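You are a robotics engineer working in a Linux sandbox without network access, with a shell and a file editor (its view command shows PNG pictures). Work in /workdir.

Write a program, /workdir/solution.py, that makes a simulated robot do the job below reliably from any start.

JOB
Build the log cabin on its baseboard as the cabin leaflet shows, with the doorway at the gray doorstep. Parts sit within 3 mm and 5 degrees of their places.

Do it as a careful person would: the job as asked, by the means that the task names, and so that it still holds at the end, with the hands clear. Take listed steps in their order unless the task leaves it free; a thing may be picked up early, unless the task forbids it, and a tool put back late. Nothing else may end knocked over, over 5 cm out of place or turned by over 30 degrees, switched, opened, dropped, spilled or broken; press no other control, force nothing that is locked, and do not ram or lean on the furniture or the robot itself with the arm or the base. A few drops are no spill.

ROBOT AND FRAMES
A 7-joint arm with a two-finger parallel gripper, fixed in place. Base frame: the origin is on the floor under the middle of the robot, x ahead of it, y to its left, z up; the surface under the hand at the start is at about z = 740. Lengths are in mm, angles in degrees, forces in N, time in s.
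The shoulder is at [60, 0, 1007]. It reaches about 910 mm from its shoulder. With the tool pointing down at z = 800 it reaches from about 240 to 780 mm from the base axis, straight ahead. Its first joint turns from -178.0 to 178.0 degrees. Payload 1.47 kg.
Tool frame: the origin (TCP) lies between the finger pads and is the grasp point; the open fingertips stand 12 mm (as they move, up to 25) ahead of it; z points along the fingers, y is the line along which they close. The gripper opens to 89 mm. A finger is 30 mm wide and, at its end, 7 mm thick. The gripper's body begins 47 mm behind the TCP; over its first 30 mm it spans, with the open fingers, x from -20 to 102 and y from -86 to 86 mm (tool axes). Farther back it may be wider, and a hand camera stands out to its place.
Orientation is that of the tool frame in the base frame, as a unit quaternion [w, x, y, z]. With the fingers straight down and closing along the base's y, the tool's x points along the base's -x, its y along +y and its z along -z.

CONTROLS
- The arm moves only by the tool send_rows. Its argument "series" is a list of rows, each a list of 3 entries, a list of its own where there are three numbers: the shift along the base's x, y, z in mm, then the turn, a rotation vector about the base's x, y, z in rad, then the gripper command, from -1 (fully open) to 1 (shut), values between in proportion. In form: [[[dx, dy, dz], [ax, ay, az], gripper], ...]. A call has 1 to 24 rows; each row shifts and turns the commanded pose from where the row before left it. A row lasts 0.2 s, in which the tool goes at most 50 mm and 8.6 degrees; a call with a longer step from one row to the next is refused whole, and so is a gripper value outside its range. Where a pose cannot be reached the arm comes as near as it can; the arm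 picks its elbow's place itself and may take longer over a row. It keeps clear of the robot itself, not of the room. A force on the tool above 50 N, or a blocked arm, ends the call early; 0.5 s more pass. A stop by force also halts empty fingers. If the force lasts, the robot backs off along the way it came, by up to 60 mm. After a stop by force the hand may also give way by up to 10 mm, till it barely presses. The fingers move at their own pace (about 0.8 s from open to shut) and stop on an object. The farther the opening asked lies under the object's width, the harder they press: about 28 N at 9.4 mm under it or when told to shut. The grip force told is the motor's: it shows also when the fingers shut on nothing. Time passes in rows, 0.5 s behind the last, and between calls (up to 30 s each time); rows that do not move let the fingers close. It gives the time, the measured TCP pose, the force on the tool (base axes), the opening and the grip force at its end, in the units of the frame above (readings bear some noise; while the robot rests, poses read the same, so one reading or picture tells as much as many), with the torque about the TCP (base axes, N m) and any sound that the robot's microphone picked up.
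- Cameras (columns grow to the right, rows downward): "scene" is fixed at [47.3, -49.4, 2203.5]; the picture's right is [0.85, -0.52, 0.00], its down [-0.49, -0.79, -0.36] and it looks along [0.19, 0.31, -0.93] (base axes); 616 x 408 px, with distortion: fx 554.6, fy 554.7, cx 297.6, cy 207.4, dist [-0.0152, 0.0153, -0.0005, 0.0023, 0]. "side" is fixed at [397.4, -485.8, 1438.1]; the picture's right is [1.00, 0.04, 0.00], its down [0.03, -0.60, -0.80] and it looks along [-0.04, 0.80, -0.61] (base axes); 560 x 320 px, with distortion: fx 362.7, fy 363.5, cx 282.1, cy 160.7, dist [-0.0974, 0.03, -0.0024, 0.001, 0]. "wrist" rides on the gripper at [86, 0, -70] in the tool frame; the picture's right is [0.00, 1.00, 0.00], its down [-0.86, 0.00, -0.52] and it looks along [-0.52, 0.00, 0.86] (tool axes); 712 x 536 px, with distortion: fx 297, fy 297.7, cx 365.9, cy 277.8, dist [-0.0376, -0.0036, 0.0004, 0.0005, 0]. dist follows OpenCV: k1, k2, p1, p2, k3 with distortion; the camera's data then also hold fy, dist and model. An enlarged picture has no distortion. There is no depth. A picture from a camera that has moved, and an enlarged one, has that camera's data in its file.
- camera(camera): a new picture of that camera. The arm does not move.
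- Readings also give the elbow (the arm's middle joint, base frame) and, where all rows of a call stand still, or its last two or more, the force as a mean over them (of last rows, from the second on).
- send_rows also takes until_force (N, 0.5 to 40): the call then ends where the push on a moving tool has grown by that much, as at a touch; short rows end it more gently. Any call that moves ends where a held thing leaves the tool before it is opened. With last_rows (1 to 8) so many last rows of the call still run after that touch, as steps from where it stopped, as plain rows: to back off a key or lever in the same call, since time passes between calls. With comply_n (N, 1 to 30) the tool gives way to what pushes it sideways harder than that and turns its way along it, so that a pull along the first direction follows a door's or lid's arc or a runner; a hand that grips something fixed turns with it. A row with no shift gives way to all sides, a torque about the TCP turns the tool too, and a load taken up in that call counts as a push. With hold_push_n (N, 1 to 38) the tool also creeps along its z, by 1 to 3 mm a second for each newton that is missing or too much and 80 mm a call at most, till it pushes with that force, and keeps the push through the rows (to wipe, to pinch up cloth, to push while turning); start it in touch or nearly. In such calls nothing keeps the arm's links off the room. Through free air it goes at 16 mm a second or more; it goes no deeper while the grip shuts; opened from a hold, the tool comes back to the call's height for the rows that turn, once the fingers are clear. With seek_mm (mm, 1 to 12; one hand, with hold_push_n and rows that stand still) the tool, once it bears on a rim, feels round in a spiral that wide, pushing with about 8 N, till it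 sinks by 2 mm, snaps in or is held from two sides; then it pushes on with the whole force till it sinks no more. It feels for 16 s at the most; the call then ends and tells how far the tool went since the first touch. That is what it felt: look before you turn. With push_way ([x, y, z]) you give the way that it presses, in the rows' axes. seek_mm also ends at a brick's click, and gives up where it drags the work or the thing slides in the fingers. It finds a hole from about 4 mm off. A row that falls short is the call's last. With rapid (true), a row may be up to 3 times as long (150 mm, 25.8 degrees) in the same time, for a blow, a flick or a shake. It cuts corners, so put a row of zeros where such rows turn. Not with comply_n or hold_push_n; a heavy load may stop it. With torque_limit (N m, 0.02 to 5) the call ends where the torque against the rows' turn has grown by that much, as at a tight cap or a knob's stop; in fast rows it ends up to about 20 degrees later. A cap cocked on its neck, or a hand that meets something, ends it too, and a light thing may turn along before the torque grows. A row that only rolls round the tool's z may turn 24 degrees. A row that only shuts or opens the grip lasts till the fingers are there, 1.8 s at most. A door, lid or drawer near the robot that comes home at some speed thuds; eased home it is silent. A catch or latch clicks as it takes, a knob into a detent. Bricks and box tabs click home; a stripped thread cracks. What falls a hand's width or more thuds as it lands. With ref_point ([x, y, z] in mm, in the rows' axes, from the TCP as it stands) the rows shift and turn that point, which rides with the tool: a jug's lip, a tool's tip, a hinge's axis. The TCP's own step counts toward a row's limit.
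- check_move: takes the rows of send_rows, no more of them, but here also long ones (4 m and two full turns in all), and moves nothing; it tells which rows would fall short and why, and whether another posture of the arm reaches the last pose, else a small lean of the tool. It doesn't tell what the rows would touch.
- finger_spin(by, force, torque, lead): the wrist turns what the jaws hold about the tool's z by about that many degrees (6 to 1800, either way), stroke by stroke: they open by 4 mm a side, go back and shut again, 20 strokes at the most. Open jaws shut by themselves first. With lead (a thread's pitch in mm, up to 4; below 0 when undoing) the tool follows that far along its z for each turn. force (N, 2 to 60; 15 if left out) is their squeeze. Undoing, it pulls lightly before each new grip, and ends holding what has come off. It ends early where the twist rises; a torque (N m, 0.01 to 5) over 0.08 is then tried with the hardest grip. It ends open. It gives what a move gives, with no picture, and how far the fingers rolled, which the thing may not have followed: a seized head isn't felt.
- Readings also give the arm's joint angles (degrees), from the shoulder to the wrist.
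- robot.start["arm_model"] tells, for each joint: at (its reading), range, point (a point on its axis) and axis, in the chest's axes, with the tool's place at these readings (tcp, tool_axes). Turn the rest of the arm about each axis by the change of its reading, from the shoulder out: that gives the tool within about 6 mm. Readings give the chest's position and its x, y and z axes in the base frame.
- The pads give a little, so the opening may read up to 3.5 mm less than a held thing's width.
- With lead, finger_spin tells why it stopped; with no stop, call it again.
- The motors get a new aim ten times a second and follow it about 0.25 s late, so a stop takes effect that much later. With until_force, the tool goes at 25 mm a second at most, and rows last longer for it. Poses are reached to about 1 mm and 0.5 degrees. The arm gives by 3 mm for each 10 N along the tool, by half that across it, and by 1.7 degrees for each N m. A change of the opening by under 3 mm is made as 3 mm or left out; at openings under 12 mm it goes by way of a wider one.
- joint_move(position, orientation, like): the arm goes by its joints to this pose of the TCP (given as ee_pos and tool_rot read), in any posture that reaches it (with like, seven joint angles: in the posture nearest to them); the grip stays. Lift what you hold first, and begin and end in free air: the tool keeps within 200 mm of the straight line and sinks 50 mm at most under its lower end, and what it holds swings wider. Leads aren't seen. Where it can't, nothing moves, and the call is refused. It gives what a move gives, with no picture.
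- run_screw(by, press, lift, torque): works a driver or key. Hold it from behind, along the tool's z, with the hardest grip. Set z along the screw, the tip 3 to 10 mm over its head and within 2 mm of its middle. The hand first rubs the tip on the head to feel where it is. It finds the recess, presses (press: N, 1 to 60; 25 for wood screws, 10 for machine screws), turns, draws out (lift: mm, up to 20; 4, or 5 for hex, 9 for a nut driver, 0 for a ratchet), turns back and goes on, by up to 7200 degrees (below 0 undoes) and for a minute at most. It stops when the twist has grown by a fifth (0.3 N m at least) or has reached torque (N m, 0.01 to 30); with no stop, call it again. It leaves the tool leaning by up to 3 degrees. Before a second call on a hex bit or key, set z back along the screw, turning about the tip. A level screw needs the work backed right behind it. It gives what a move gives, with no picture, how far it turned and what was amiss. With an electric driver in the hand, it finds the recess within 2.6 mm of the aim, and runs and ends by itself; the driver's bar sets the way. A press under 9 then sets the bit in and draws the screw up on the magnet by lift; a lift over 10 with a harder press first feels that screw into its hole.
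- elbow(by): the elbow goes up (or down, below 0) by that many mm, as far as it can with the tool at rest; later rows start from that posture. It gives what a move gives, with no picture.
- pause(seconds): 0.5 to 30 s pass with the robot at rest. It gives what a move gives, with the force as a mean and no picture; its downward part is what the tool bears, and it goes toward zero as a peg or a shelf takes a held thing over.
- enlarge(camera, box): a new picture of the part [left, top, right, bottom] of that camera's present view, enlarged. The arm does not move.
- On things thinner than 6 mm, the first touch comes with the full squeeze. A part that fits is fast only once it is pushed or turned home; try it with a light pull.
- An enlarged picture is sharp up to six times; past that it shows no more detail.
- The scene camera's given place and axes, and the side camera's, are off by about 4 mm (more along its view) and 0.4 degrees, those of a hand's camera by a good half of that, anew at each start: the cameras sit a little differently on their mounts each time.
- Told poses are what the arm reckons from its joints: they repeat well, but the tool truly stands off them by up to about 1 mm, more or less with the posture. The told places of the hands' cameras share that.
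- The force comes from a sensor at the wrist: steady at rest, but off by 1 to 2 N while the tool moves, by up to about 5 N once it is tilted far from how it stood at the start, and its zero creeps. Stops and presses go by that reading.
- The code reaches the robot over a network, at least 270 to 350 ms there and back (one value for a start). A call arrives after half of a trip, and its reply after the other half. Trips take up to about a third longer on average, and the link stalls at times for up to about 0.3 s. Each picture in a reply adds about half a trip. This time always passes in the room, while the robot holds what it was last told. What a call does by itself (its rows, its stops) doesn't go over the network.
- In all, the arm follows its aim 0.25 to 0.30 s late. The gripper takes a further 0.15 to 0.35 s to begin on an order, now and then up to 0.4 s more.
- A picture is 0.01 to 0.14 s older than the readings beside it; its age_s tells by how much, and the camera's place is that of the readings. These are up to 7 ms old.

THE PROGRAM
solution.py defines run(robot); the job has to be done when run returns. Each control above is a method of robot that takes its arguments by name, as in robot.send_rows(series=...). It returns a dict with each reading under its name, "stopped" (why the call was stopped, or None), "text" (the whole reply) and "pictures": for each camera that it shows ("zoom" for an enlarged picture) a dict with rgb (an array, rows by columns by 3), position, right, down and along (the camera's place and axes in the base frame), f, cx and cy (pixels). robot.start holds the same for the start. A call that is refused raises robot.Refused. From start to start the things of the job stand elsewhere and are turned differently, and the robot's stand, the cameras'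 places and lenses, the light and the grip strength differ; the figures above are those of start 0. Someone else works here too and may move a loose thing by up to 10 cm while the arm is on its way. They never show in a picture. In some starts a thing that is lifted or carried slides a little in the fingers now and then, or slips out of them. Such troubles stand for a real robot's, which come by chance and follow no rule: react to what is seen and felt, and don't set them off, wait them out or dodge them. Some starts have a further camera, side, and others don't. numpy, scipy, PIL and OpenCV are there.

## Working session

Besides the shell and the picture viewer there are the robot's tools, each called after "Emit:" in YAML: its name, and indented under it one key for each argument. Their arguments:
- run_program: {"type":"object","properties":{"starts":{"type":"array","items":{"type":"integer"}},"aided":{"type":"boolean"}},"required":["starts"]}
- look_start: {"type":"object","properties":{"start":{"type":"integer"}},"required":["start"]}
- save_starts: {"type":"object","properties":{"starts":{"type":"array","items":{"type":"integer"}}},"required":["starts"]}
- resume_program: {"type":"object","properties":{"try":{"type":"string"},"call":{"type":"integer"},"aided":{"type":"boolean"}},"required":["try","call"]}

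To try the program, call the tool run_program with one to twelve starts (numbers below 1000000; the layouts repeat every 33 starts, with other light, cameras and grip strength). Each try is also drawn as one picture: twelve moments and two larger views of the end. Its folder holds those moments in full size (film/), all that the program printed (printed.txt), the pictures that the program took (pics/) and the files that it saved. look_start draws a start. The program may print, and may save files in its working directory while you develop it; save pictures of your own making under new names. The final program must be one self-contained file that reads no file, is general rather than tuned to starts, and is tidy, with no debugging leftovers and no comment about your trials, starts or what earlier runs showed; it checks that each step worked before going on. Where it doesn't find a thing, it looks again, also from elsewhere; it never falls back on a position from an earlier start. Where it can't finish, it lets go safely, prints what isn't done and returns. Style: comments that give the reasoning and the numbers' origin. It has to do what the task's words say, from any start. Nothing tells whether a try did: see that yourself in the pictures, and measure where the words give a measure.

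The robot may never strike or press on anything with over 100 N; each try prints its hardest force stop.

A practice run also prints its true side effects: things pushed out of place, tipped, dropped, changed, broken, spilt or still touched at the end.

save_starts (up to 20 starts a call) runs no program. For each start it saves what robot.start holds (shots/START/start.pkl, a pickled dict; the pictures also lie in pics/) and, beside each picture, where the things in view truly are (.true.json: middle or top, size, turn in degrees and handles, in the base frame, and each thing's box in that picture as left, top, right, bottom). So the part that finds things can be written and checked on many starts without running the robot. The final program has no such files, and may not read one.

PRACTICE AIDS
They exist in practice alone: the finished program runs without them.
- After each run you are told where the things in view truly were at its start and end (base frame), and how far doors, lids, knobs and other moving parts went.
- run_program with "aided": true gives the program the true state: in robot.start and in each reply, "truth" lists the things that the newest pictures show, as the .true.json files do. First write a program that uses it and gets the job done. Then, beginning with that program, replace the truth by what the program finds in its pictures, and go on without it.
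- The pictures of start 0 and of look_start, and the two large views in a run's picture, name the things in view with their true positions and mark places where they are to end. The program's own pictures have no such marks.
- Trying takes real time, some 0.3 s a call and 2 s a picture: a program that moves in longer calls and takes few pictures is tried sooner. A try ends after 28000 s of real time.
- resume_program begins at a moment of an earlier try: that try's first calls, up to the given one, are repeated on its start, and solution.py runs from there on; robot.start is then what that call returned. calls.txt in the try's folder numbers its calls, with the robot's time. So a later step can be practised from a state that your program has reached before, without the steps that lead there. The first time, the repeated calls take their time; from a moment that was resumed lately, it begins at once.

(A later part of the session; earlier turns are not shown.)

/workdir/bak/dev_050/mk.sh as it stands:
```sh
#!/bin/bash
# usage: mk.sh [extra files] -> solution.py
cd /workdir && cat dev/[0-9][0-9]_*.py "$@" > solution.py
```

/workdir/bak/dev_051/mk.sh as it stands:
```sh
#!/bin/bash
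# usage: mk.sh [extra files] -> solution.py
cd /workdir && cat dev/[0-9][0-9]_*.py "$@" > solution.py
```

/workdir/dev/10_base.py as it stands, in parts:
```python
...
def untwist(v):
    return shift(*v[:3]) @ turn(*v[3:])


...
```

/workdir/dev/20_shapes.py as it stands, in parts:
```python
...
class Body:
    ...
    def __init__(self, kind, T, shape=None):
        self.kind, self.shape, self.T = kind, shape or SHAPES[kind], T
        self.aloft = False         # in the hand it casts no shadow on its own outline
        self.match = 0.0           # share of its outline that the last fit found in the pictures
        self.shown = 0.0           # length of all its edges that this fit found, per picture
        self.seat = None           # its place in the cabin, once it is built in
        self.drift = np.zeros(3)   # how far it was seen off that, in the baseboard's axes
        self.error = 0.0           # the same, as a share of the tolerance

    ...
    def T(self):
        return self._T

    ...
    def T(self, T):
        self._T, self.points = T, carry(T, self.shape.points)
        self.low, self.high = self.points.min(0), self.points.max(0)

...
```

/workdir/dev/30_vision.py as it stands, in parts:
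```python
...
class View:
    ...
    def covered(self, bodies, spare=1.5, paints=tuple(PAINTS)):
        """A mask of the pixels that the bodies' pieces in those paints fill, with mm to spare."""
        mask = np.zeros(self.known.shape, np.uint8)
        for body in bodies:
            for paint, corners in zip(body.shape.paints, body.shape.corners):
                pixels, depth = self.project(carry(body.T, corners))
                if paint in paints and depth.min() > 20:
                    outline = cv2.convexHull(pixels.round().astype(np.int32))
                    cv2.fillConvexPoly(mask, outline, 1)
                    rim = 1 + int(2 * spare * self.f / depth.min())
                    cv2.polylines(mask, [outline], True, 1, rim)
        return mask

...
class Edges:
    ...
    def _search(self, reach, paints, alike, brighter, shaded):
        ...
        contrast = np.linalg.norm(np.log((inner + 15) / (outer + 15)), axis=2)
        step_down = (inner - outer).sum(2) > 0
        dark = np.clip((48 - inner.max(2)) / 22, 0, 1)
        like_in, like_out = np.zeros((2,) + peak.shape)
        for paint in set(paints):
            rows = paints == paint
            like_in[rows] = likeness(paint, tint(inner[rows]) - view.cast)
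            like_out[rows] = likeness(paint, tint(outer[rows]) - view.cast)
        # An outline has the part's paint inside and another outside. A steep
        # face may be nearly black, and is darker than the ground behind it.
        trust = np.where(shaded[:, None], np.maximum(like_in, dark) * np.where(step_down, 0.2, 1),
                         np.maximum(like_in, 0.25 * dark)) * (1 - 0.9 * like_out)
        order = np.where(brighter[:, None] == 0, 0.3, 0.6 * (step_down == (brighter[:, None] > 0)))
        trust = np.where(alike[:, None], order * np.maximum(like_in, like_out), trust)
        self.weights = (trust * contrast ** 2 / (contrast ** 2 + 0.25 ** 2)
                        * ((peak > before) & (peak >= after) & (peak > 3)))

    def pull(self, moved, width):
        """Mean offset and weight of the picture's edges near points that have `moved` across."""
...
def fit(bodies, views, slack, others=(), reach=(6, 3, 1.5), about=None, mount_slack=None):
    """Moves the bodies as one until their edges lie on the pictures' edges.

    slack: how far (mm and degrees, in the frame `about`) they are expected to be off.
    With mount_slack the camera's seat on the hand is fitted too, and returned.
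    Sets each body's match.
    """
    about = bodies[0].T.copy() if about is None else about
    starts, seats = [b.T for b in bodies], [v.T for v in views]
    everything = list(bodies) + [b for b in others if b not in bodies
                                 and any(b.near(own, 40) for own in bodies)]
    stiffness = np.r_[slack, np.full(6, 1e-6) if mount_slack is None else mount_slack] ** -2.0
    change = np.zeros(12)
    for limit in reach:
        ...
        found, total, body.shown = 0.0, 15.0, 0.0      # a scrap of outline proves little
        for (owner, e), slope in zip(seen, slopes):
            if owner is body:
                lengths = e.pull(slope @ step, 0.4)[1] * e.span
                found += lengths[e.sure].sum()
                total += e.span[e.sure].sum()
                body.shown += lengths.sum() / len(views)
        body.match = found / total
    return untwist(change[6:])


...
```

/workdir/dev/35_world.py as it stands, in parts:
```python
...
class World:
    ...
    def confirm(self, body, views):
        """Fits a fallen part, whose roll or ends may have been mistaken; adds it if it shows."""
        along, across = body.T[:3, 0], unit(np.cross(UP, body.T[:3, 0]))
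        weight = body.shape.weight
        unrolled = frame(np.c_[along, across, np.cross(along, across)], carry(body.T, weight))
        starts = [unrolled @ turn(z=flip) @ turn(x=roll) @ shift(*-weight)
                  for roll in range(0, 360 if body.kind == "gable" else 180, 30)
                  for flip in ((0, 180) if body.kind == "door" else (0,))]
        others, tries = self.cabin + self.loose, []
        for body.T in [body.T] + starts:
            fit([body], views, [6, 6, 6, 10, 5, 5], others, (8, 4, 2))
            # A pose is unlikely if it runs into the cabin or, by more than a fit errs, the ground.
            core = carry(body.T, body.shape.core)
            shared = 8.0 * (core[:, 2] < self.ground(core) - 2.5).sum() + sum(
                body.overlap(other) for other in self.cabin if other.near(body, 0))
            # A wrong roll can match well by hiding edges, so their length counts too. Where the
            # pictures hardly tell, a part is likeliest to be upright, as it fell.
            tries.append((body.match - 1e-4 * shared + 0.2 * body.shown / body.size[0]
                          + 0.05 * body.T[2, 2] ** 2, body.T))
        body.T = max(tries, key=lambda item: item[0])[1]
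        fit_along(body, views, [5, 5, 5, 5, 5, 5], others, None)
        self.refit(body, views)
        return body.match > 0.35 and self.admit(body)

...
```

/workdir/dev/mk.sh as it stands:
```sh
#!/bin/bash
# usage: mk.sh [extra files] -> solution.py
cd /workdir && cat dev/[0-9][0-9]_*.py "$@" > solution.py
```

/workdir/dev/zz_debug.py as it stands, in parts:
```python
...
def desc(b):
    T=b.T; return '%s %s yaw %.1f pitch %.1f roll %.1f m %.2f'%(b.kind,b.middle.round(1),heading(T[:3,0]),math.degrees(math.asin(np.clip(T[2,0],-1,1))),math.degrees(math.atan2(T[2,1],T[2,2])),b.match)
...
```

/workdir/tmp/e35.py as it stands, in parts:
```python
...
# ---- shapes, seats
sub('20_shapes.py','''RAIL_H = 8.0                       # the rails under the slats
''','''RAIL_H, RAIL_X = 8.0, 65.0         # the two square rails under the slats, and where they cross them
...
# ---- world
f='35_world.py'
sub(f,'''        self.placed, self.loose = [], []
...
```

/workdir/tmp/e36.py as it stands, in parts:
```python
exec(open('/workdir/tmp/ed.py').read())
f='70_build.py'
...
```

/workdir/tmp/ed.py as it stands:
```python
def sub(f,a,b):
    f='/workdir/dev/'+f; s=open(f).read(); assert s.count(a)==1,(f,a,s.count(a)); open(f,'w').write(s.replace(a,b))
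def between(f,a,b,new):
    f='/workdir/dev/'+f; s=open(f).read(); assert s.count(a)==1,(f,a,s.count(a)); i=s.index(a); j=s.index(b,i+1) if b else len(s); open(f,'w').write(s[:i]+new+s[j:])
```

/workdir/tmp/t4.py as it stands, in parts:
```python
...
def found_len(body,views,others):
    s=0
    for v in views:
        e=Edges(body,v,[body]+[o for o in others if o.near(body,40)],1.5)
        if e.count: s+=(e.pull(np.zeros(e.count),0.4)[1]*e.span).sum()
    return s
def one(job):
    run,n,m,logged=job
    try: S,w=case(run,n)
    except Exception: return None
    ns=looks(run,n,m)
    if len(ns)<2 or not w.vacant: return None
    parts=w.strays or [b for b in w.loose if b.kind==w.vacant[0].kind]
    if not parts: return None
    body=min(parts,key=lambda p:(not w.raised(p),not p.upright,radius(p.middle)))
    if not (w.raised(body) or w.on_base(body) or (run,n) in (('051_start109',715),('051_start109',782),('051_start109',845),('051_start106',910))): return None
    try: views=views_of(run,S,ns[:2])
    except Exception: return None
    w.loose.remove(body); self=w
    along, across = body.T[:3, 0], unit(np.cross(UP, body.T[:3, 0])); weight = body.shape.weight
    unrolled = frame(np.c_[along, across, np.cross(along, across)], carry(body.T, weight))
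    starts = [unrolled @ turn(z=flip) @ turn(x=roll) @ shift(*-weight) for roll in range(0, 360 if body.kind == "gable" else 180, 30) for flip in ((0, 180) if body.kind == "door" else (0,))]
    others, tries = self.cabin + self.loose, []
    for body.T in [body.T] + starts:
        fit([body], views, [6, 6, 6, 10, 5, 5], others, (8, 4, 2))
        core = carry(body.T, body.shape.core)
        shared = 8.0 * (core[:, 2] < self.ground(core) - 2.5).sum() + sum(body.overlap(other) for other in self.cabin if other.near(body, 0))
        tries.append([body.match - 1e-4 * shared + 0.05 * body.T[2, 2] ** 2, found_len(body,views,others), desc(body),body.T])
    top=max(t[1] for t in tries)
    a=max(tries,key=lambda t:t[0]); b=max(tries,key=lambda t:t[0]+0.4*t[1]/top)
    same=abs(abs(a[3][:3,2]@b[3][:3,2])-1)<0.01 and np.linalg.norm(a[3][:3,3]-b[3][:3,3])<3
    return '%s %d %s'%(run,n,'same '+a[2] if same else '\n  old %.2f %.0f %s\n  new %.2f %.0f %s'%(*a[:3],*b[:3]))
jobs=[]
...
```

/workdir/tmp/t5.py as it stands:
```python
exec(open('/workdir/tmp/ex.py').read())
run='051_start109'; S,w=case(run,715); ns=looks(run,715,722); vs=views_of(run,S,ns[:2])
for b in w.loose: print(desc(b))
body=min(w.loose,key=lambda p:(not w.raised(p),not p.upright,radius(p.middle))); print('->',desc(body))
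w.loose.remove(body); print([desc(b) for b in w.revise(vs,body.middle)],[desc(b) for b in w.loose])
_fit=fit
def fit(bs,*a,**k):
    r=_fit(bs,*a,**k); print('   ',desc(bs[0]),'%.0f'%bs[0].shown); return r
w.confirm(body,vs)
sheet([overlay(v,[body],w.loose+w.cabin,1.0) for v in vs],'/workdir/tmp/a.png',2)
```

View /workdir/tmp/a.png

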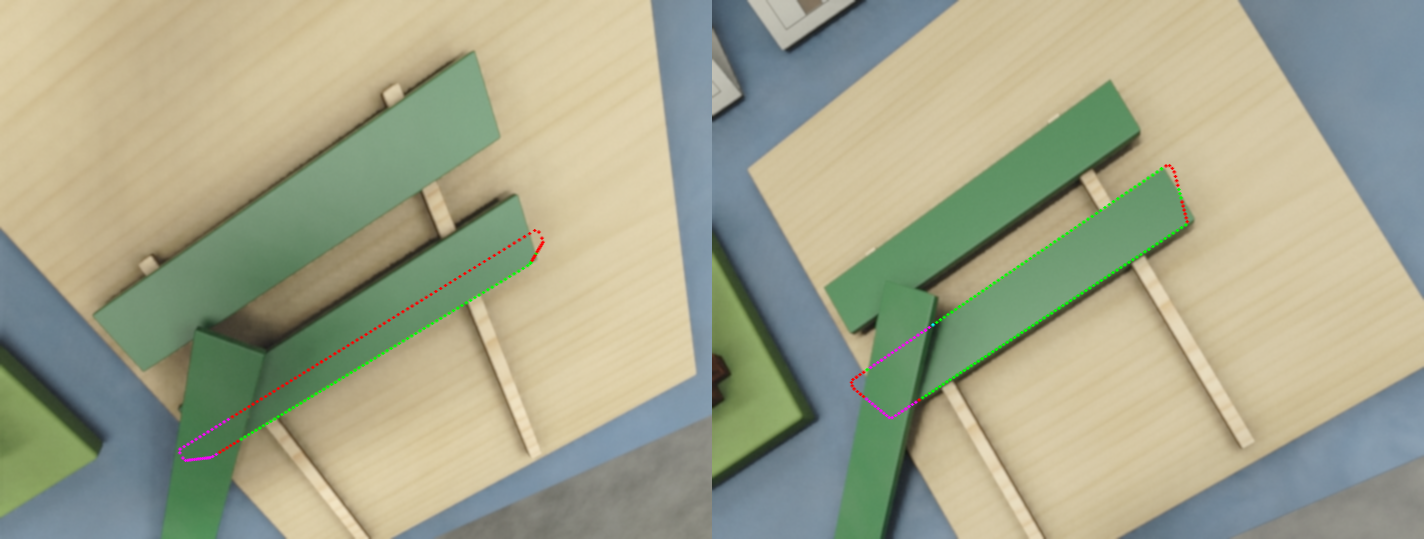

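```bash
cd /workdir && python3 - <<'E'
exec(open('/workdir/tmp/ed.py').read())
between('30_vision.py','''    for body in bodies:
        found, total, body.shown''','    return untwist(change[6:])','''    for body in bodies:
        found, spilt, total = 0.0, 0.0, 15.0       # a scrap of outline proves little
        for (owner, e), slope in zip(seen, slopes):
            if owner is body:
                found += (e.pull(slope @ step, 0.4)[1] * e.span)[e.sure].sum()
                spilt += (e.beyond * e.span)[e.sure].sum()
                total += e.span[e.sure].sum()
        body.match, body.spill = found / total, spilt / total
''')
sub('30_vision.py','''        # An outline has the part's paint inside and another outside.''','''        self.beyond = like_out[:, -1]
        # An outline has the part's paint inside and another outside.''')
sub('30_vision.py',"Sets each body's match.","Sets each body's match and spill.")
sub('20_shapes.py','''        self.shown = 0.0           # length of all its edges that this fit found, per picture
''','''        self.spill = 0.0           # share of it beyond which the pictures still show its paint
''')
between('35_world.py','''            # A wrong roll can match well''','        body.T = max(tries, key=lambda item: item[0])[1]','''            # A wrong roll can fit three of the four long edges in two pictures, but leaves paint
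            # over. Where the pictures hardly tell, a part is likeliest to be upright, as it fell.
            tries.append((body.match - 2 * body.spill - 1e-4 * shared + 0.05 * body.T[2, 2] ** 2,
                          body.T))
''')
s=open('/workdir/tmp/t4.py').read()
s=s.replace("found_len(body,views,others), desc(body)","body.spill, desc(body)").replace("top=max(t[1] for t in tries)","").replace("t[0]+0.4*t[1]/top","t[0]-2*t[1]").replace("%.2f %.0f %s","%.2f %.2f %s").replace("'same '+a[2]","'same %.2f '%a[1]+a[2]")
open('/workdir/tmp/t4.py','w').write(s)
E
python3 tmp/t4.py "05[01]_*" "04[0-9]_*" "03[6-9]_*"; sed -i "s/'%.0f'%bs\[0\].shown/'%.2f'%bs[0].spill/" tmp/t5.py; python3 tmp/t5.py | sed -n '6,12p;$p'
```

```text
51 cases, 42 same
044_start70 591 
  old 0.32 0.10 gable [503.7 175.7 784.6] yaw -179.5 pitch 2.8 roll 24.2 m 0.28
  new 0.29 0.06 gable [501.3 164.  788.7] yaw -179.9 pitch -1.0 roll -26.8 m 0.25
044_start70 1114 
  old 0.64 0.10 door [396.3   7.4 774.1] yaw -159.4 pitch -10.5 roll 142.3 m 0.61
  new 0.63 0.05 door [399.6   7.7 776.2] yaw 20.3 pitch 12.6 roll 0.8 m 0.59
044_start70 1143 
  old 0.48 0.11 door [403.5  -0.2 774.9] yaw -162.1 pitch -1.9 roll 142.4 m 0.53
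  new 0.45 0.08 door [408.4   1.  775.9] yaw 14.8 pitch 12.4 roll 37.7 m 0.62
044_start70 1273 
  old 0.16 0.46 door [399.3 -15.1 772.8] yaw -172.8 pitch -15.0 roll 23.5 m 0.12
  new 0.10 0.37 door [396.9 -11.1 777.7] yaw -173.0 pitch -14.8 roll 126.2 m 0.09
044_start70 1766 
  old 0.30 0.38 long [428.2 -43.5 808.1] yaw -173.5 pitch -42.6 roll 1.7 m 0.27
  new 0.24 0.34 long [426.  -44.7 808.5] yaw -171.3 pitch -41.3 roll 21.0 m 0.22
048_start77 851 
  old -0.05 0.23 slat [503.4 144.3 841.5] yaw 92.9 pitch 0.2 roll 57.2 m 0.10
  new -0.06 0.16 slat [502.3 133.9 851.1] yaw 92.7 pitch 4.8 roll 90.6 m 0.08
051_start108 861 
  old 0.29 0.07 gable [ 554.5 -133.9  787.7] yaw -90.0 pitch -0.9 roll -26.1 m 0.25
  new 0.26 0.05 gable [ 555.7 -133.9  790.2] yaw -90.6 pitch 1.7 roll -34.4 m 0.22
051_start109 655 same 0.06 slat [383.6 -41.8 760.7] yaw -43.7 pitch 8.9 roll -6.4 m 0.48
051_start109 715 
  old 0.55 0.22 slat [ 422.3 -170.6  774.6] yaw -84.6 pitch -0.1 roll 57.5 m 0.53
  new 0.41 0.05 slat [ 428.2 -183.9  760. ] yaw -84.9 pitch 0.0 roll 0.7 m 0.36
051_start109 766 same 0.06 slat [383.7 -41.5 761. ] yaw -43.7 pitch 8.9 roll -6.6 m 0.49
051_start109 782 same 0.04 slat [ 426.2 -162.7  759.9] yaw -84.9 pitch 0.0 roll 0.6 m 0.47
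051_start109 829 same 0.05 slat [383.6 -41.5 760.8] yaw -43.7 pitch 8.9 roll -6.5 m 0.49
051_start109 845 same 0.13 slat [385.8 -35.  763.1] yaw -44.4 pitch 7.1 roll -0.0 m 0.32
051_start110 471 
  old 0.39 0.17 door [ 405.  -326.1  775.4] yaw -2.2 pitch -9.5 roll -9.4 m 0.35
  new 0.34 0.07 door [ 408.5 -336.6  753.9] yaw 5.2 pitch 4.6 roll 62.9 m 0.33
    slat [ 427.6 -184.2  760.3] yaw -84.6 pitch -0.0 roll 0.5 m 0.36 0.05
    slat [ 427.6 -184.2  760.3] yaw -84.6 pitch -0.0 roll 0.5 m 0.36 0.05
    slat [ 428.2 -183.9  760. ] yaw -84.9 pitch 0.0 roll 0.7 m 0.36 0.05
    slat [ 430.  -176.3  753.4] yaw -84.7 pitch -0.0 roll 47.6 m 0.50 0.26
    slat [ 422.3 -170.6  774.6] yaw -84.6 pitch -0.1 roll 57.5 m 0.53 0.22
    slat [ 422.9 -165.8  753.3] yaw -84.6 pitch -0.0 roll 133.4 m 0.55 0.25
    slat [ 427.5 -182.1  760.1] yaw -84.7 pitch -0.1 roll -179.5 m 0.36 0.05
    slat [ 425.6 -162.8  760.1] yaw -84.6 pitch 0.0 roll 0.0 m 0.47 0.04
```

```bash
cd /workdir && dev/mk.sh dev/zz_debug.py && python3 -m py_compile solution.py && cp -r dev bak/dev_053
```

```text
(no output)
```

Emit:
run_program:
  starts: [111,112,114,115,116,117,118,119,120,121,122,123]

```text
start 111: the program ran to its end; ended at 1393 s after 801 calls; force stops 0; side effects: none; picture: runs/053_start111/film.png
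truly, at the start (base frame, mm): cabin baseboard middle [319.0, 373.0, 755.0], turned -43.0 degrees; end wall log middle [-76.0, 558.0, 759.0], turned 135.0 degrees; end wall log middle [80.0, 436.0, 759.0], turned -45.0 degrees; doorway log middle [212.0, 516.0, 759.0], turned 45.0 degrees; doorway log middle [313.0, 585.0, 759.0], turned 172.0 degrees; long wall log middle [95.0, 612.0, 759.0], turned -45.0 degrees; end wall log middle [8.0, 571.0, 759.0], turned -45.0 degrees; end wall log middle [112.0, 468.0, 759.0], turned -45.0 degrees; doorway log middle [601.0, 46.0, 759.0], turned 125.0 degrees; doorway log middle [637.0, 112.0, 759.0], turned -158.0 degrees; long wall log middle [127.0, 643.0, 759.0], turned -45.0 degrees; end wall log middle [12.0, 630.0, 759.0], turned 127.0 degrees; end wall log middle [144.0, 500.0, 759.0], turned -45.0 degrees; long wall log middle [159.0, 675.0, 759.0], turned -45.0 degrees; long wall log middle [191.0, 707.0, 759.0], turned -45.0 degrees; cabin gable middle [677.0, 271.0, 766.0], turned 135.0 degrees
truly, at the end (base frame, mm): cabin baseboard middle [319.0, 373.0, 755.0], turned -43.0 degrees; end wall log middle [270.0, 432.0, 809.0], turned 46.0 degrees; end wall log middle [269.0, 432.0, 771.0], turned -133.0 degrees; doorway log middle [257.0, 390.0, 780.0], turned -44.0 degrees; doorway log middle [340.0, 312.0, 800.0], turned 137.0 degrees; long wall log middle [351.0, 406.0, 780.0], turned 137.0 degrees; end wall log middle [380.0, 327.0, 790.0], turned -133.0 degrees; end wall log middle [380.0, 327.0, 771.0], turned -133.0 degrees; doorway log middle [341.0, 312.0, 780.0], turned 136.0 degrees; doorway log middle [257.0, 391.0, 800.0], turned -45.0 degrees; long wall log middle [350.0, 407.0, 800.0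], turned 136.0 degrees; end wall log middle [380.0, 327.0, 809.0], turned 46.0 degrees; end wall log middle [270.0, 431.0, 790.0], turned -133.0 degrees; long wall log middle [350.0, 407.0, 819.0], turned 136.0 degrees; long wall log middle [298.0, 352.0, 819.0], turned 136.0 degrees; cabin gable middle [378.0, 327.0, 845.0], turned -134.0 degrees
The cabin is built; each part was seen in its seat.

start 112: the program ran to its end; ended at 1358 s after 789 calls; force stops 0; side effects: none; picture: runs/053_start112/film.png
truly, at the start (base frame, mm): cabin baseboard middle [337.0, 376.0, 755.0], turned -41.0 degrees; end wall log middle [-48.0, 498.0, 747.0], turned -48.0 degrees; end wall log middle [80.0, 436.0, 759.0], turned -45.0 degrees; doorway log middle [212.0, 516.0, 759.0], turned 45.0 degrees; doorway log middle [283.0, 587.0, 759.0], turned 45.0 degrees; long wall log middle [95.0, 612.0, 759.0], turned -45.0 degrees; end wall log middle [8.0, 571.0, 759.0], turned -45.0 degrees; end wall log middle [101.0, 484.0, 759.0], turned 144.0 degrees; doorway log middle [568.0, -67.0, 747.0], turned 6.0 degrees; doorway log middle [633.0, 74.0, 759.0], turned 45.0 degrees; long wall log middle [127.0, 643.0, 759.0], turned -45.0 degrees; end wall log middle [40.0, 603.0, 759.0], turned -45.0 degrees; end wall log middle [144.0, 500.0, 759.0], turned -45.0 degrees; long wall log middle [159.0, 675.0, 759.0], turned -45.0 degrees; long wall log middle [191.0, 707.0, 759.0], turned -45.0 degrees; cabin gable middle [610.0, 268.0, 775.0], turned 146.0 degrees
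truly, at the end (base frame, mm): cabin baseboard middle [337.0, 376.0, 755.0], turned -41.0 degrees; end wall log middle [400.0, 332.0, 809.0], turned -131.0 degrees; end wall log middle [284.0, 432.0, 771.0], turned -131.0 degrees; doorway log middle [273.0, 391.0, 780.0], turned -41.0 degrees; doorway log middle [274.0, 391.0, 800.0], turned -41.0 degrees; long wall log middle [366.0, 411.0, 780.0], turned 139.0 degrees; end wall log middle [399.0, 333.0, 790.0], turned -131.0 degrees; end wall log middle [400.0, 333.0, 771.0], turned 49.0 degrees; doorway log middle [361.0, 316.0, 800.0], turned 139.0 degrees; doorway log middle [360.0, 317.0, 780.0], turned 139.0 degrees; long wall log middle [367.0, 411.0, 800.0], turned 139.0 degrees; end wall log middle [284.0, 432.0, 809.0], turned -131.0 degrees; end wall log middle [284.0, 432.0, 790.0], turned -131.0 degrees; long wall log middle [367.0, 411.0, 819.0], turned 139.0 degrees; long wall log middle [317.0, 353.0, 819.0], turned 139.0 degrees; cabin gable middle [284.0, 431.0, 845.0], turned -131.0 degrees
The cabin is built; each part was seen in its seat.

start 114: the program ran to its end; ended at 2496 s after 1391 calls; force stops 0; side effects: none; picture: runs/053_start114/film.png
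truly, at the start (base frame, mm): cabin baseboard middle [349.0, 463.0, 755.0], turned -49.0 degrees; end wall log middle [-62.0, 659.0, 759.0], turned 143.0 degrees; end wall log middle [82.0, 506.0, 759.0], turned -46.0 degrees; doorway log middle [215.0, 585.0, 759.0], turned 44.0 degrees; doorway log middle [286.0, 655.0, 759.0], turned 44.0 degrees; long wall log middle [99.0, 682.0, 759.0], turned -46.0 degrees; end wall log middle [12.0, 642.0, 759.0], turned -46.0 degrees; end wall log middle [114.0, 538.0, 759.0], turned -46.0 degrees; doorway log middle [599.0, 48.0, 750.0], turned 46.0 degrees; doorway log middle [705.0, 156.0, 755.0], turned -166.0 degrees; long wall log middle [131.0, 713.0, 759.0], turned -46.0 degrees; end wall log middle [44.0, 674.0, 759.0], turned -46.0 degrees; end wall log middle [146.0, 569.0, 759.0], turned -46.0 degrees; long wall log middle [163.0, 745.0, 759.0], turned -46.0 degrees; long wall log middle [196.0, 776.0, 759.0], turned -46.0 degrees; cabin gable middle [586.0, 331.0, 775.0], turned -47.0 degrees
truly, at the end (base frame, mm): cabin baseboard middle [349.0, 463.0, 755.0], turned -49.0 degrees; end wall log middle [305.0, 526.0, 809.0], turned 42.0 degrees; end wall log middle [305.0, 525.0, 771.0], turned -138.0 degrees; doorway log middle [365.0, 401.0, 780.0], turned 131.0 degrees; doorway log middle [364.0, 401.0, 800.0], turned 131.0 degrees; long wall log middle [384.0, 493.0, 780.0], turned 132.0 degrees; end wall log middle [406.0, 412.0, 790.0], turned -139.0 degrees; end wall log middle [406.0, 412.0, 771.0], turned -138.0 degrees; doorway log middle [289.0, 487.0, 780.0], turned -49.0 degrees; doorway log middle [289.0, 486.0, 800.0], turned -49.0 degrees; long wall log middle [384.0, 494.0, 800.0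], turned 131.0 degrees; end wall log middle [405.0, 411.0, 809.0], turned -139.0 degrees; end wall log middle [305.0, 526.0, 790.0], turned -138.0 degrees; long wall log middle [383.0, 493.0, 819.0], turned 131.0 degrees; long wall log middle [326.0, 443.0, 819.0], turned 131.0 degrees; cabin gable middle [304.0, 525.0, 845.0], turned 41.0 degrees
With 16 parts to go: stopped in row 11: the held thing left the tool; the commanded pose is now the measured one.
With 4 parts to go: the roof slat slipped out.
With 4 parts to go: stopped in row 1: the held thing left the tool; the commanded pose is now the measured one.
With 4 parts to go: stopped in row 9: the force on the tool changed by as much as was asked; the commanded pose now lies on the row's line, as far along as the tool got.
With 2 parts to go: something is in the way of the upper back roof slat.
With 2 parts to go: the fingers shut to 0 mm on the roof slat.
With 2 parts to go: stopped in row 4: the held thing left the tool; the commanded pose is now the measured one.
With 1 parts to go: stopped in row 5: the held thing left the tool; the commanded pose is now the measured one.
The cabin is built; each part was seen in its seat.

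start 115: the program ran to its end; ended at 1332 s after 772 calls; force stops 0; side effects: none; picture: runs/053_start115/film.png
truly, at the start (base frame, mm): cabin baseboard middle [354.0, 453.0, 755.0], turned -45.0 degrees; end wall log middle [-20.0, 593.0, 759.0], turned -72.0 degrees; end wall log middle [80.0, 507.0, 759.0], turned -45.0 degrees; doorway log middle [214.0, 563.0, 759.0], turned 125.0 degrees; doorway log middle [283.0, 658.0, 759.0], turned 45.0 degrees; long wall log middle [95.0, 682.0, 759.0], turned -45.0 degrees; end wall log middle [8.0, 642.0, 759.0], turned -45.0 degrees; end wall log middle [112.0, 539.0, 759.0], turned -45.0 degrees; doorway log middle [642.0, 98.0, 750.0], turned 52.0 degrees; doorway log middle [665.0, 193.0, 759.0], turned 105.0 degrees; long wall log middle [127.0, 714.0, 759.0], turned -45.0 degrees; end wall log middle [40.0, 674.0, 759.0], turned -45.0 degrees; end wall log middle [144.0, 571.0, 759.0], turned -45.0 degrees; long wall log middle [159.0, 746.0, 759.0], turned -45.0 degrees; long wall log middle [192.0, 806.0, 759.0], turned 113.0 degrees; cabin gable middle [414.0, 122.0, 766.0], turned -48.0 degrees
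truly, at the end (base frame, mm): cabin baseboard middle [354.0, 453.0, 755.0], turned -45.0 degrees; end wall log middle [413.0, 404.0, 790.0], turned -135.0 degrees; end wall log middle [305.0, 512.0, 771.0], turned -135.0 degrees; doorway log middle [291.0, 472.0, 780.0], turned -45.0 degrees; doorway log middle [372.0, 391.0, 800.0], turned 135.0 degrees; long wall log middle [386.0, 485.0, 780.0], turned 135.0 degrees; end wall log middle [305.0, 512.0, 809.0], turned -135.0 degrees; end wall log middle [413.0, 405.0, 771.0], turned -135.0 degrees; doorway log middle [373.0, 390.0, 780.0], turned 136.0 degrees; doorway log middle [292.0, 472.0, 800.0], turned -45.0 degrees; long wall log middle [386.0, 484.0, 800.0], turned 135.0 degrees; end wall log middle [412.0, 404.0, 809.0], turned -135.0 degrees; end wall log middle [306.0, 512.0, 790.0], turned -135.0 degrees; long wall log middle [386.0, 485.0, 819.0], turned 135.0 degrees; long wall log middle [332.0, 431.0, 819.0], turned -45.0 degrees; cabin gable middle [306.0, 511.0, 845.0], turned 45.0 degrees
With 6 parts to go: the gable has slid in the fingers.
The cabin is built; each part was seen in its seat.

start 116: the program ran to its end; ended at 1430 s after 815 calls; force stops 0; side effects: none; picture: runs/053_start116/film.png
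truly, at the start (base frame, mm): cabin baseboard middle [424.0, 373.0, 755.0], turned -54.0 degrees; end wall log middle [3.0, 512.0, 747.0], turned -44.0 degrees; end wall log middle [134.0, 431.0, 759.0], turned -81.0 degrees; doorway log middle [283.0, 516.0, 759.0], turned 45.0 degrees; doorway log middle [354.0, 587.0, 759.0], turned 45.0 degrees; long wall log middle [166.0, 612.0, 759.0], turned -45.0 degrees; end wall log middle [4.0, 618.0, 757.0], turned 150.0 degrees; end wall log middle [182.0, 468.0, 759.0], turned -45.0 degrees; doorway log middle [625.0, -46.0, 759.0], turned 170.0 degrees; doorway log middle [777.0, 101.0, 759.0], turned 43.0 degrees; long wall log middle [198.0, 643.0, 759.0], turned -45.0 degrees; end wall log middle [111.0, 603.0, 759.0], turned -45.0 degrees; end wall log middle [214.0, 500.0, 759.0], turned -45.0 degrees; long wall log middle [230.0, 675.0, 759.0], turned -45.0 degrees; long wall log middle [262.0, 707.0, 759.0], turned -45.0 degrees; cabin gable middle [670.0, 236.0, 775.0], turned -50.0 degrees
truly, at the end (base frame, mm): cabin baseboard middle [424.0, 373.0, 755.0], turned -54.0 degrees; end wall log middle [475.0, 316.0, 809.0], turned -144.0 degrees; end wall log middle [387.0, 439.0, 771.0], turned -144.0 degrees; doorway log middle [366.0, 402.0, 780.0], turned -55.0 degrees; doorway log middle [367.0, 401.0, 800.0], turned -54.0 degrees; long wall log middle [461.0, 400.0, 780.0], turned 125.0 degrees; end wall log middle [386.0, 439.0, 809.0], turned 36.0 degrees; end wall log middle [475.0, 316.0, 771.0], turned -144.0 degrees; doorway log middle [433.0, 309.0, 780.0], turned 125.0 degrees; doorway log middle [434.0, 309.0, 800.0], turned 125.0 degrees; long wall log middle [461.0, 400.0, 800.0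], turned 126.0 degrees; end wall log middle [475.0, 316.0, 790.0], turned -145.0 degrees; end wall log middle [387.0, 439.0, 790.0], turned -144.0 degrees; long wall log middle [461.0, 400.0, 819.0], turned 126.0 degrees; long wall log middle [400.0, 355.0, 819.0], turned 126.0 degrees; cabin gable middle [386.0, 439.0, 845.0], turned 36.0 degrees
With 11 parts to go: the doorway log has slid in the fingers.
The cabin is built; each part was seen in its seat.

start 117: the program ran to its end; ended at 1594 s after 930 calls; force stops 0; side effects: none; picture: runs/053_start117/film.png
truly, at the start (base frame, mm): cabin baseboard middle [496.0, 123.0, 755.0], turned -90.0 degrees; end wall log middle [319.0, 582.0, 757.0], turned -105.0 degrees; end wall log middle [324.0, 352.0, 759.0], turned -90.0 degrees; doorway log middle [473.0, 294.0, 759.0], turned 141.0 degrees; doorway log middle [574.0, 314.0, 759.0], turned 0.0 degrees; long wall log middle [459.0, 465.0, 759.0], turned -90.0 degrees; end wall log middle [369.0, 498.0, 759.0], turned -90.0 degrees; end wall log middle [369.0, 352.0, 759.0], turned -90.0 degrees; doorway log middle [294.0, -297.0, 759.0], turned -2.0 degrees; doorway log middle [398.0, -297.0, 759.0], turned -88.0 degrees; long wall log middle [504.0, 465.0, 759.0], turned -90.0 degrees; end wall log middle [439.0, 588.0, 750.0], turned 174.0 degrees; end wall log middle [414.0, 352.0, 759.0], turned -90.0 degrees; long wall log middle [549.0, 465.0, 759.0], turned -90.0 degrees; long wall log middle [594.0, 464.0, 759.0], turned -90.0 degrees; cabin gable middle [545.0, -128.0, 775.0], turned -90.0 degrees
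truly, at the end (base frame, mm): cabin baseboard middle [496.0, 123.0, 755.0], turned -90.0 degrees; end wall log middle [504.0, 199.0, 809.0], turned 180.0 degrees; end wall log middle [505.0, 200.0, 771.0], turned 180.0 degrees; doorway log middle [466.0, 181.0, 800.0], turned -90.0 degrees; doorway log middle [466.0, 66.0, 800.0], turned 90.0 degrees; long wall log middle [542.0, 123.0, 780.0], turned 90.0 degrees; end wall log middle [504.0, 47.0, 790.0], turned -180.0 degrees; end wall log middle [505.0, 48.0, 771.0], turned 180.0 degrees; doorway log middle [467.0, 181.0, 780.0], turned -89.0 degrees; doorway log middle [466.0, 66.0, 780.0], turned 90.0 degrees; long wall log middle [542.0, 124.0, 800.0], turned 90.0 degrees; end wall log middle [504.0, 48.0, 809.0], turned 180.0 degrees; end wall log middle [504.0, 200.0, 790.0], turned -180.0 degrees; long wall log middle [542.0, 123.0, 819.0], turned 90.0 degrees; long wall log middle [466.0, 123.0, 819.0], turned 90.0 degrees; cabin gable middle [504.0, 199.0, 845.0], turned 0.0 degrees
With 19 parts to go: the fingers shut to 0 mm on the end log.
With 11 parts to go: stopped in row 4: the held thing left the tool; the commanded pose is now the measured one.
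With 2 parts to go: stopped in row 7: the held thing left the tool; the commanded pose is now the measured one.
The cabin is built; each part was seen in its seat.

start 118: the program ran to its end; ended at 2182 s after 1271 calls; force stops 0; side effects: none; picture: runs/053_start118/film.png
truly, at the start (base frame, mm): cabin baseboard middle [330.0, 495.0, 755.0], turned -43.0 degrees; end wall log middle [-59.0, 646.0, 759.0], turned -45.0 degrees; end wall log middle [45.0, 542.0, 759.0], turned -45.0 degrees; doorway log middle [187.0, 612.0, 759.0], turned -168.0 degrees; doorway log middle [247.0, 693.0, 759.0], turned 45.0 degrees; long wall log middle [60.0, 718.0, 759.0], turned -45.0 degrees; end wall log middle [-97.0, 730.0, 750.0], turned 44.0 degrees; end wall log middle [76.0, 574.0, 759.0], turned -45.0 degrees; doorway log middle [526.0, 82.0, 759.0], turned 26.0 degrees; doorway log middle [601.0, 128.0, 756.0], turned 160.0 degrees; long wall log middle [92.0, 750.0, 759.0], turned -45.0 degrees; end wall log middle [5.0, 709.0, 759.0], turned -45.0 degrees; end wall log middle [108.0, 606.0, 759.0], turned -45.0 degrees; long wall log middle [124.0, 781.0, 759.0], turned -45.0 degrees; long wall log middle [156.0, 813.0, 759.0], turned -45.0 degrees; cabin gable middle [537.0, 360.0, 775.0], turned -44.0 degrees
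truly, at the end (base frame, mm): cabin baseboard middle [330.0, 495.0, 755.0], turned -43.0 degrees; end wall log middle [391.0, 449.0, 790.0], turned -133.0 degrees; end wall log middle [280.0, 552.0, 771.0], turned -132.0 degrees; doorway log middle [268.0, 512.0, 800.0], turned -43.0 degrees; doorway log middle [351.0, 435.0, 800.0], turned 137.0 degrees; long wall log middle [361.0, 528.0, 780.0], turned 137.0 degrees; end wall log middle [391.0, 449.0, 809.0], turned 47.0 degrees; end wall log middle [391.0, 450.0, 771.0], turned -133.0 degrees; doorway log middle [268.0, 512.0, 780.0], turned -43.0 degrees; doorway log middle [352.0, 434.0, 780.0], turned 138.0 degrees; long wall log middle [361.0, 529.0, 800.0], turned 137.0 degrees; end wall log middle [280.0, 553.0, 809.0], turned -133.0 degrees; end wall log middle [279.0, 552.0, 790.0], turned -133.0 degrees; long wall log middle [361.0, 528.0, 819.0], turned 137.0 degrees; long wall log middle [309.0, 473.0, 819.0], turned -43.0 degrees; cabin gable middle [279.0, 552.0, 845.0], turned 47.0 degrees
With 3 parts to go: stopped in row 14: the held thing left the tool; the commanded pose is now the measured one.
With 3 parts to go: the roof slat can't be gripped.
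With 3 parts to go: the roof slat can't be gripped.
With 3 parts to go: the roof slat can't be gripped.
With 3 parts to go: the roof slat can't be gripped.
With 3 parts to go: the roof slat can't be gripped.
With 3 parts to go: the roof slat can't be gripped.
With 3 parts to go: the roof slat can't be gripped.
With 3 parts to go: the roof slat can't be gripped.
With 3 parts to go: the roof slat can't be gripped.
Not done: the lower front roof slat isn't in; the upper back roof slat isn't in; the upper front roof slat isn't in.

start 119: the program ran to its end; ended at 1513 s after 857 calls; force stops 0; side effects: none; picture: runs/053_start119/film.png
truly, at the start (base frame, mm): cabin baseboard middle [320.0, 480.0, 755.0], turned -43.0 degrees; end wall log middle [-59.0, 646.0, 759.0], turned -45.0 degrees; end wall log middle [45.0, 542.0, 759.0], turned -45.0 degrees; doorway log middle [188.0, 606.0, 759.0], turned 67.0 degrees; doorway log middle [260.0, 694.0, 759.0], turned 107.0 degrees; long wall log middle [60.0, 718.0, 759.0], turned -45.0 degrees; end wall log middle [-27.0, 677.0, 759.0], turned -45.0 degrees; end wall log middle [76.0, 574.0, 759.0], turned -45.0 degrees; doorway log middle [493.0, 91.0, 759.0], turned 26.0 degrees; doorway log middle [567.0, 113.0, 759.0], turned -54.0 degrees; long wall log middle [92.0, 750.0, 759.0], turned -45.0 degrees; end wall log middle [-51.0, 761.0, 758.0], turned 136.0 degrees; end wall log middle [81.0, 619.0, 759.0], turned -50.0 degrees; long wall log middle [124.0, 781.0, 759.0], turned -45.0 degrees; long wall log middle [156.0, 813.0, 759.0], turned -45.0 degrees; cabin gable middle [576.0, 361.0, 775.0], turned 137.0 degrees
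truly, at the end (base frame, mm): cabin baseboard middle [320.0, 480.0, 755.0], turned -43.0 degrees; end wall log middle [382.0, 435.0, 790.0], turned -133.0 degrees; end wall log middle [270.0, 537.0, 771.0], turned -133.0 degrees; doorway log middle [257.0, 497.0, 800.0], turned -43.0 degrees; doorway log middle [342.0, 420.0, 800.0], turned 137.0 degrees; long wall log middle [351.0, 514.0, 780.0], turned 137.0 degrees; end wall log middle [270.0, 538.0, 809.0], turned -133.0 degrees; end wall log middle [381.0, 434.0, 771.0], turned -133.0 degrees; doorway log middle [257.0, 497.0, 780.0], turned -43.0 degrees; doorway log middle [342.0, 419.0, 780.0], turned 138.0 degrees; long wall log middle [351.0, 514.0, 800.0], turned 138.0 degrees; end wall log middle [382.0, 435.0, 809.0], turned 47.0 degrees; end wall log middle [270.0, 538.0, 790.0], turned -133.0 degrees; long wall log middle [351.0, 514.0, 819.0], turned 137.0 degrees; long wall log middle [300.0, 458.0, 819.0], turned 137.0 degrees; cabin gable middle [270.0, 537.0, 845.0], turned -133.0 degrees
With 7 parts to go: the long log isn't where it was seen.
With 7 parts to go: the long log isn't where it was seen.
The cabin is built; each part was seen in its seat.

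start 120: the program ran to its end; ended at 1346 s after 770 calls; force stops 0; side effects: none; picture: runs/053_start120/film.png
truly, at the start (base frame, mm): cabin baseboard middle [484.0, 168.0, 755.0], turned -88.0 degrees; end wall log middle [320.0, 576.0, 759.0], turned 84.0 degrees; end wall log middle [313.0, 398.0, 759.0], turned -89.0 degrees; doorway log middle [463.0, 363.0, 759.0], turned 1.0 degrees; doorway log middle [554.0, 345.0, 759.0], turned 7.0 degrees; long wall log middle [446.0, 513.0, 759.0], turned -89.0 degrees; end wall log middle [356.0, 545.0, 759.0], turned -89.0 degrees; end wall log middle [358.0, 399.0, 759.0], turned -89.0 degrees; doorway log middle [297.0, -230.0, 759.0], turned -2.0 degrees; doorway log middle [430.0, -263.0, 759.0], turned -37.0 degrees; long wall log middle [491.0, 513.0, 759.0], turned -89.0 degrees; end wall log middle [401.0, 545.0, 759.0], turned -89.0 degrees; end wall log middle [403.0, 399.0, 759.0], turned -89.0 degrees; long wall log middle [536.0, 514.0, 759.0], turned -89.0 degrees; long wall log middle [581.0, 515.0, 759.0], turned -89.0 degrees; cabin gable middle [523.0, -126.0, 775.0], turned -93.0 degrees
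truly, at the end (base frame, mm): cabin baseboard middle [484.0, 168.0, 755.0], turned -88.0 degrees; end wall log middle [490.0, 244.0, 809.0], turned 2.0 degrees; end wall log middle [489.0, 244.0, 771.0], turned -178.0 degrees; doorway log middle [452.0, 224.0, 800.0], turned -88.0 degrees; doorway log middle [456.0, 110.0, 800.0], turned 92.0 degrees; long wall log middle [530.0, 170.0, 780.0], turned 92.0 degrees; end wall log middle [495.0, 93.0, 790.0], turned -178.0 degrees; end wall log middle [495.0, 93.0, 771.0], turned -178.0 degrees; doorway log middle [452.0, 224.0, 780.0], turned -88.0 degrees; doorway log middle [456.0, 110.0, 780.0], turned 92.0 degrees; long wall log middle [530.0, 170.0, 800.0], turned 92.0 degrees; end wall log middle [494.0, 93.0, 809.0], turned -178.0 degrees; end wall log middle [489.0, 244.0, 790.0], turned -178.0 degrees; long wall log middle [530.0, 170.0, 819.0], turned 92.0 degrees; long wall log middle [453.0, 167.0, 819.0], turned -88.0 degrees; cabin gable middle [490.0, 245.0, 845.0], turned 2.0 degrees
The cabin is built; each part was seen in its seat.

start 121: the program ran to its end; ended at 1590 s after 888 calls; force stops 0; side effects: none; picture: runs/053_start121/film.png
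truly, at the start (base frame, mm): cabin baseboard middle [424.0, -43.0, 755.0], turned -95.0 degrees; end wall log middle [255.0, 419.0, 759.0], turned -118.0 degrees; end wall log middle [241.0, 207.0, 759.0], turned 115.0 degrees; doorway log middle [410.0, 163.0, 759.0], turned 0.0 degrees; doorway log middle [512.0, 133.0, 759.0], turned 18.0 degrees; long wall log middle [396.0, 314.0, 759.0], turned -90.0 degrees; end wall log middle [306.0, 347.0, 759.0], turned -90.0 degrees; end wall log middle [305.0, 201.0, 759.0], turned -90.0 degrees; doorway log middle [308.0, -503.0, 747.0], turned 172.0 degrees; doorway log middle [416.0, -497.0, 755.0], turned 29.0 degrees; long wall log middle [441.0, 313.0, 759.0], turned -90.0 degrees; end wall log middle [351.0, 347.0, 759.0], turned -90.0 degrees; end wall log middle [350.0, 201.0, 759.0], turned -90.0 degrees; long wall log middle [486.0, 313.0, 759.0], turned -90.0 degrees; long wall log middle [531.0, 312.0, 759.0], turned -90.0 degrees; cabin gable middle [480.0, -288.0, 775.0], turned -89.0 degrees
truly, at the end (base frame, mm): cabin baseboard middle [424.0, -43.0, 755.0], turned -95.0 degrees; end wall log middle [426.0, -119.0, 809.0], turned 175.0 degrees; end wall log middle [438.0, 32.0, 771.0], turned -5.0 degrees; doorway log middle [399.0, 16.0, 780.0], turned -95.0 degrees; doorway log middle [389.0, -98.0, 780.0], turned 85.0 degrees; long wall log middle [470.0, -47.0, 780.0], turned 85.0 degrees; end wall log middle [426.0, -119.0, 790.0], turned 175.0 degrees; end wall log middle [425.0, -119.0, 771.0], turned 175.0 degrees; doorway log middle [399.0, 17.0, 800.0], turned -95.0 degrees; doorway log middle [389.0, -98.0, 800.0], turned 85.0 degrees; long wall log middle [470.0, -47.0, 800.0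], turned 85.0 degrees; end wall log middle [439.0, 32.0, 809.0], turned 175.0 degrees; end wall log middle [438.0, 32.0, 790.0], turned 175.0 degrees; long wall log middle [470.0, -47.0, 819.0], turned 85.0 degrees; long wall log middle [394.0, -40.0, 819.0], turned 85.0 degrees; cabin gable middle [438.0, 32.0, 845.0], turned -5.0 degrees
With 18 parts to go: the long log isn't where it was seen.
With 12 parts to go: the doorway log isn't where it was seen.
The cabin is built; each part was seen in its seat.

start 122: the program ran to its end; ended at 1653 s after 939 calls; force stops 1, the hardest at 50 N; side effects: none; picture: runs/053_start122/film.png
truly, at the start (base frame, mm): cabin baseboard middle [402.0, 107.0, 755.0], turned -93.0 degrees; end wall log middle [274.0, 481.0, 759.0], turned -90.0 degrees; end wall log middle [223.0, 354.0, 750.0], turned 74.0 degrees; doorway log middle [423.0, 284.0, 759.0], turned 40.0 degrees; doorway log middle [523.0, 297.0, 759.0], turned 0.0 degrees; long wall log middle [409.0, 447.0, 759.0], turned -90.0 degrees; end wall log middle [319.0, 481.0, 759.0], turned -90.0 degrees; end wall log middle [318.0, 335.0, 759.0], turned -90.0 degrees; doorway log middle [355.0, -336.0, 759.0], turned 23.0 degrees; doorway log middle [440.0, -331.0, 759.0], turned -99.0 degrees; long wall log middle [454.0, 447.0, 759.0], turned -90.0 degrees; end wall log middle [364.0, 481.0, 759.0], turned -90.0 degrees; end wall log middle [363.0, 335.0, 759.0], turned -90.0 degrees; long wall log middle [499.0, 447.0, 759.0], turned -90.0 degrees; long wall log middle [544.0, 447.0, 759.0], turned -90.0 degrees; cabin gable middle [485.0, -136.0, 775.0], turned -87.0 degrees
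truly, at the end (base frame, mm): cabin baseboard middle [402.0, 107.0, 755.0], turned -93.0 degrees; end wall log middle [415.0, 183.0, 790.0], turned 177.0 degrees; end wall log middle [407.0, 31.0, 809.0], turned -3.0 degrees; doorway log middle [371.0, 51.0, 780.0], turned 88.0 degrees; doorway log middle [371.0, 52.0, 800.0], turned 87.0 degrees; long wall log middle [449.0, 105.0, 780.0], turned 87.0 degrees; end wall log middle [409.0, 31.0, 790.0], turned 177.0 degrees; end wall log middle [414.0, 183.0, 771.0], turned 177.0 degrees; doorway log middle [376.0, 166.0, 780.0], turned -93.0 degrees; doorway log middle [376.0, 166.0, 800.0], turned -92.0 degrees; long wall log middle [449.0, 105.0, 800.0], turned 88.0 degrees; end wall log middle [414.0, 183.0, 809.0], turned 178.0 degrees; end wall log middle [407.0, 31.0, 771.0], turned 178.0 degrees; long wall log middle [448.0, 105.0, 819.0], turned 88.0 degrees; long wall log middle [372.0, 109.0, 819.0], turned -92.0 degrees; cabin gable middle [413.0, 183.0, 845.0], turned -2.0 degrees
With 9 parts to go: the end log has turned between the pads.
With 1 parts to go: the upper front roof slat isn't to be seen in its seat.
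With 1 parts to go: the roof slat isn't where it was seen.
The cabin is built; each part was seen in its seat.

start 123: the program ran to its end; ended at 1432 s after 814 calls; force stops 0; side effects: none; picture: runs/053_start123/film.png
truly, at the start (base frame, mm): cabin baseboard middle [402.0, 109.0, 755.0], turned -89.0 degrees; end wall log middle [270.0, 470.0, 759.0], turned -102.0 degrees; end wall log middle [241.0, 333.0, 759.0], turned 84.0 degrees; doorway log middle [415.0, 315.0, 759.0], turned 0.0 degrees; doorway log middle [514.0, 292.0, 759.0], turned 53.0 degrees; long wall log middle [400.0, 465.0, 759.0], turned -90.0 degrees; end wall log middle [310.0, 498.0, 759.0], turned -90.0 degrees; end wall log middle [310.0, 352.0, 759.0], turned -90.0 degrees; doorway log middle [245.0, -355.0, 747.0], turned 137.0 degrees; doorway log middle [402.0, -293.0, 759.0], turned 0.0 degrees; long wall log middle [445.0, 465.0, 759.0], turned -90.0 degrees; end wall log middle [355.0, 498.0, 759.0], turned -90.0 degrees; end wall log middle [355.0, 352.0, 759.0], turned -90.0 degrees; long wall log middle [490.0, 465.0, 759.0], turned -90.0 degrees; long wall log middle [519.0, 471.0, 759.0], turned -90.0 degrees; cabin gable middle [505.0, -111.0, 775.0], turned 81.0 degrees
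truly, at the end (base frame, mm): cabin baseboard middle [402.0, 109.0, 755.0], turned -89.0 degrees; end wall log middle [411.0, 32.0, 790.0], turned -179.0 degrees; end wall log middle [408.0, 185.0, 771.0], turned 1.0 degrees; doorway log middle [373.0, 50.0, 780.0], turned 91.0 degrees; doorway log middle [370.0, 166.0, 800.0], turned -89.0 degrees; long wall log middle [447.0, 109.0, 780.0], turned 91.0 degrees; end wall log middle [409.0, 184.0, 809.0], turned -179.0 degrees; end wall log middle [411.0, 32.0, 771.0], turned -179.0 degrees; doorway log middle [373.0, 50.0, 800.0], turned 91.0 degrees; doorway log middle [371.0, 165.0, 780.0], turned -88.0 degrees; long wall log middle [448.0, 109.0, 800.0], turned 91.0 degrees; end wall log middle [411.0, 32.0, 809.0], turned -179.0 degrees; end wall log middle [408.0, 185.0, 790.0], turned -180.0 degrees; long wall log middle [448.0, 110.0, 819.0], turned 91.0 degrees; long wall log middle [372.0, 108.0, 819.0], turned 91.0 degrees; cabin gable middle [409.0, 185.0, 845.0], turned -179.0 degrees
With 15 parts to go: the fingers shut to 0 mm on the end log.
The cabin is built; each part was seen in its seat.
```

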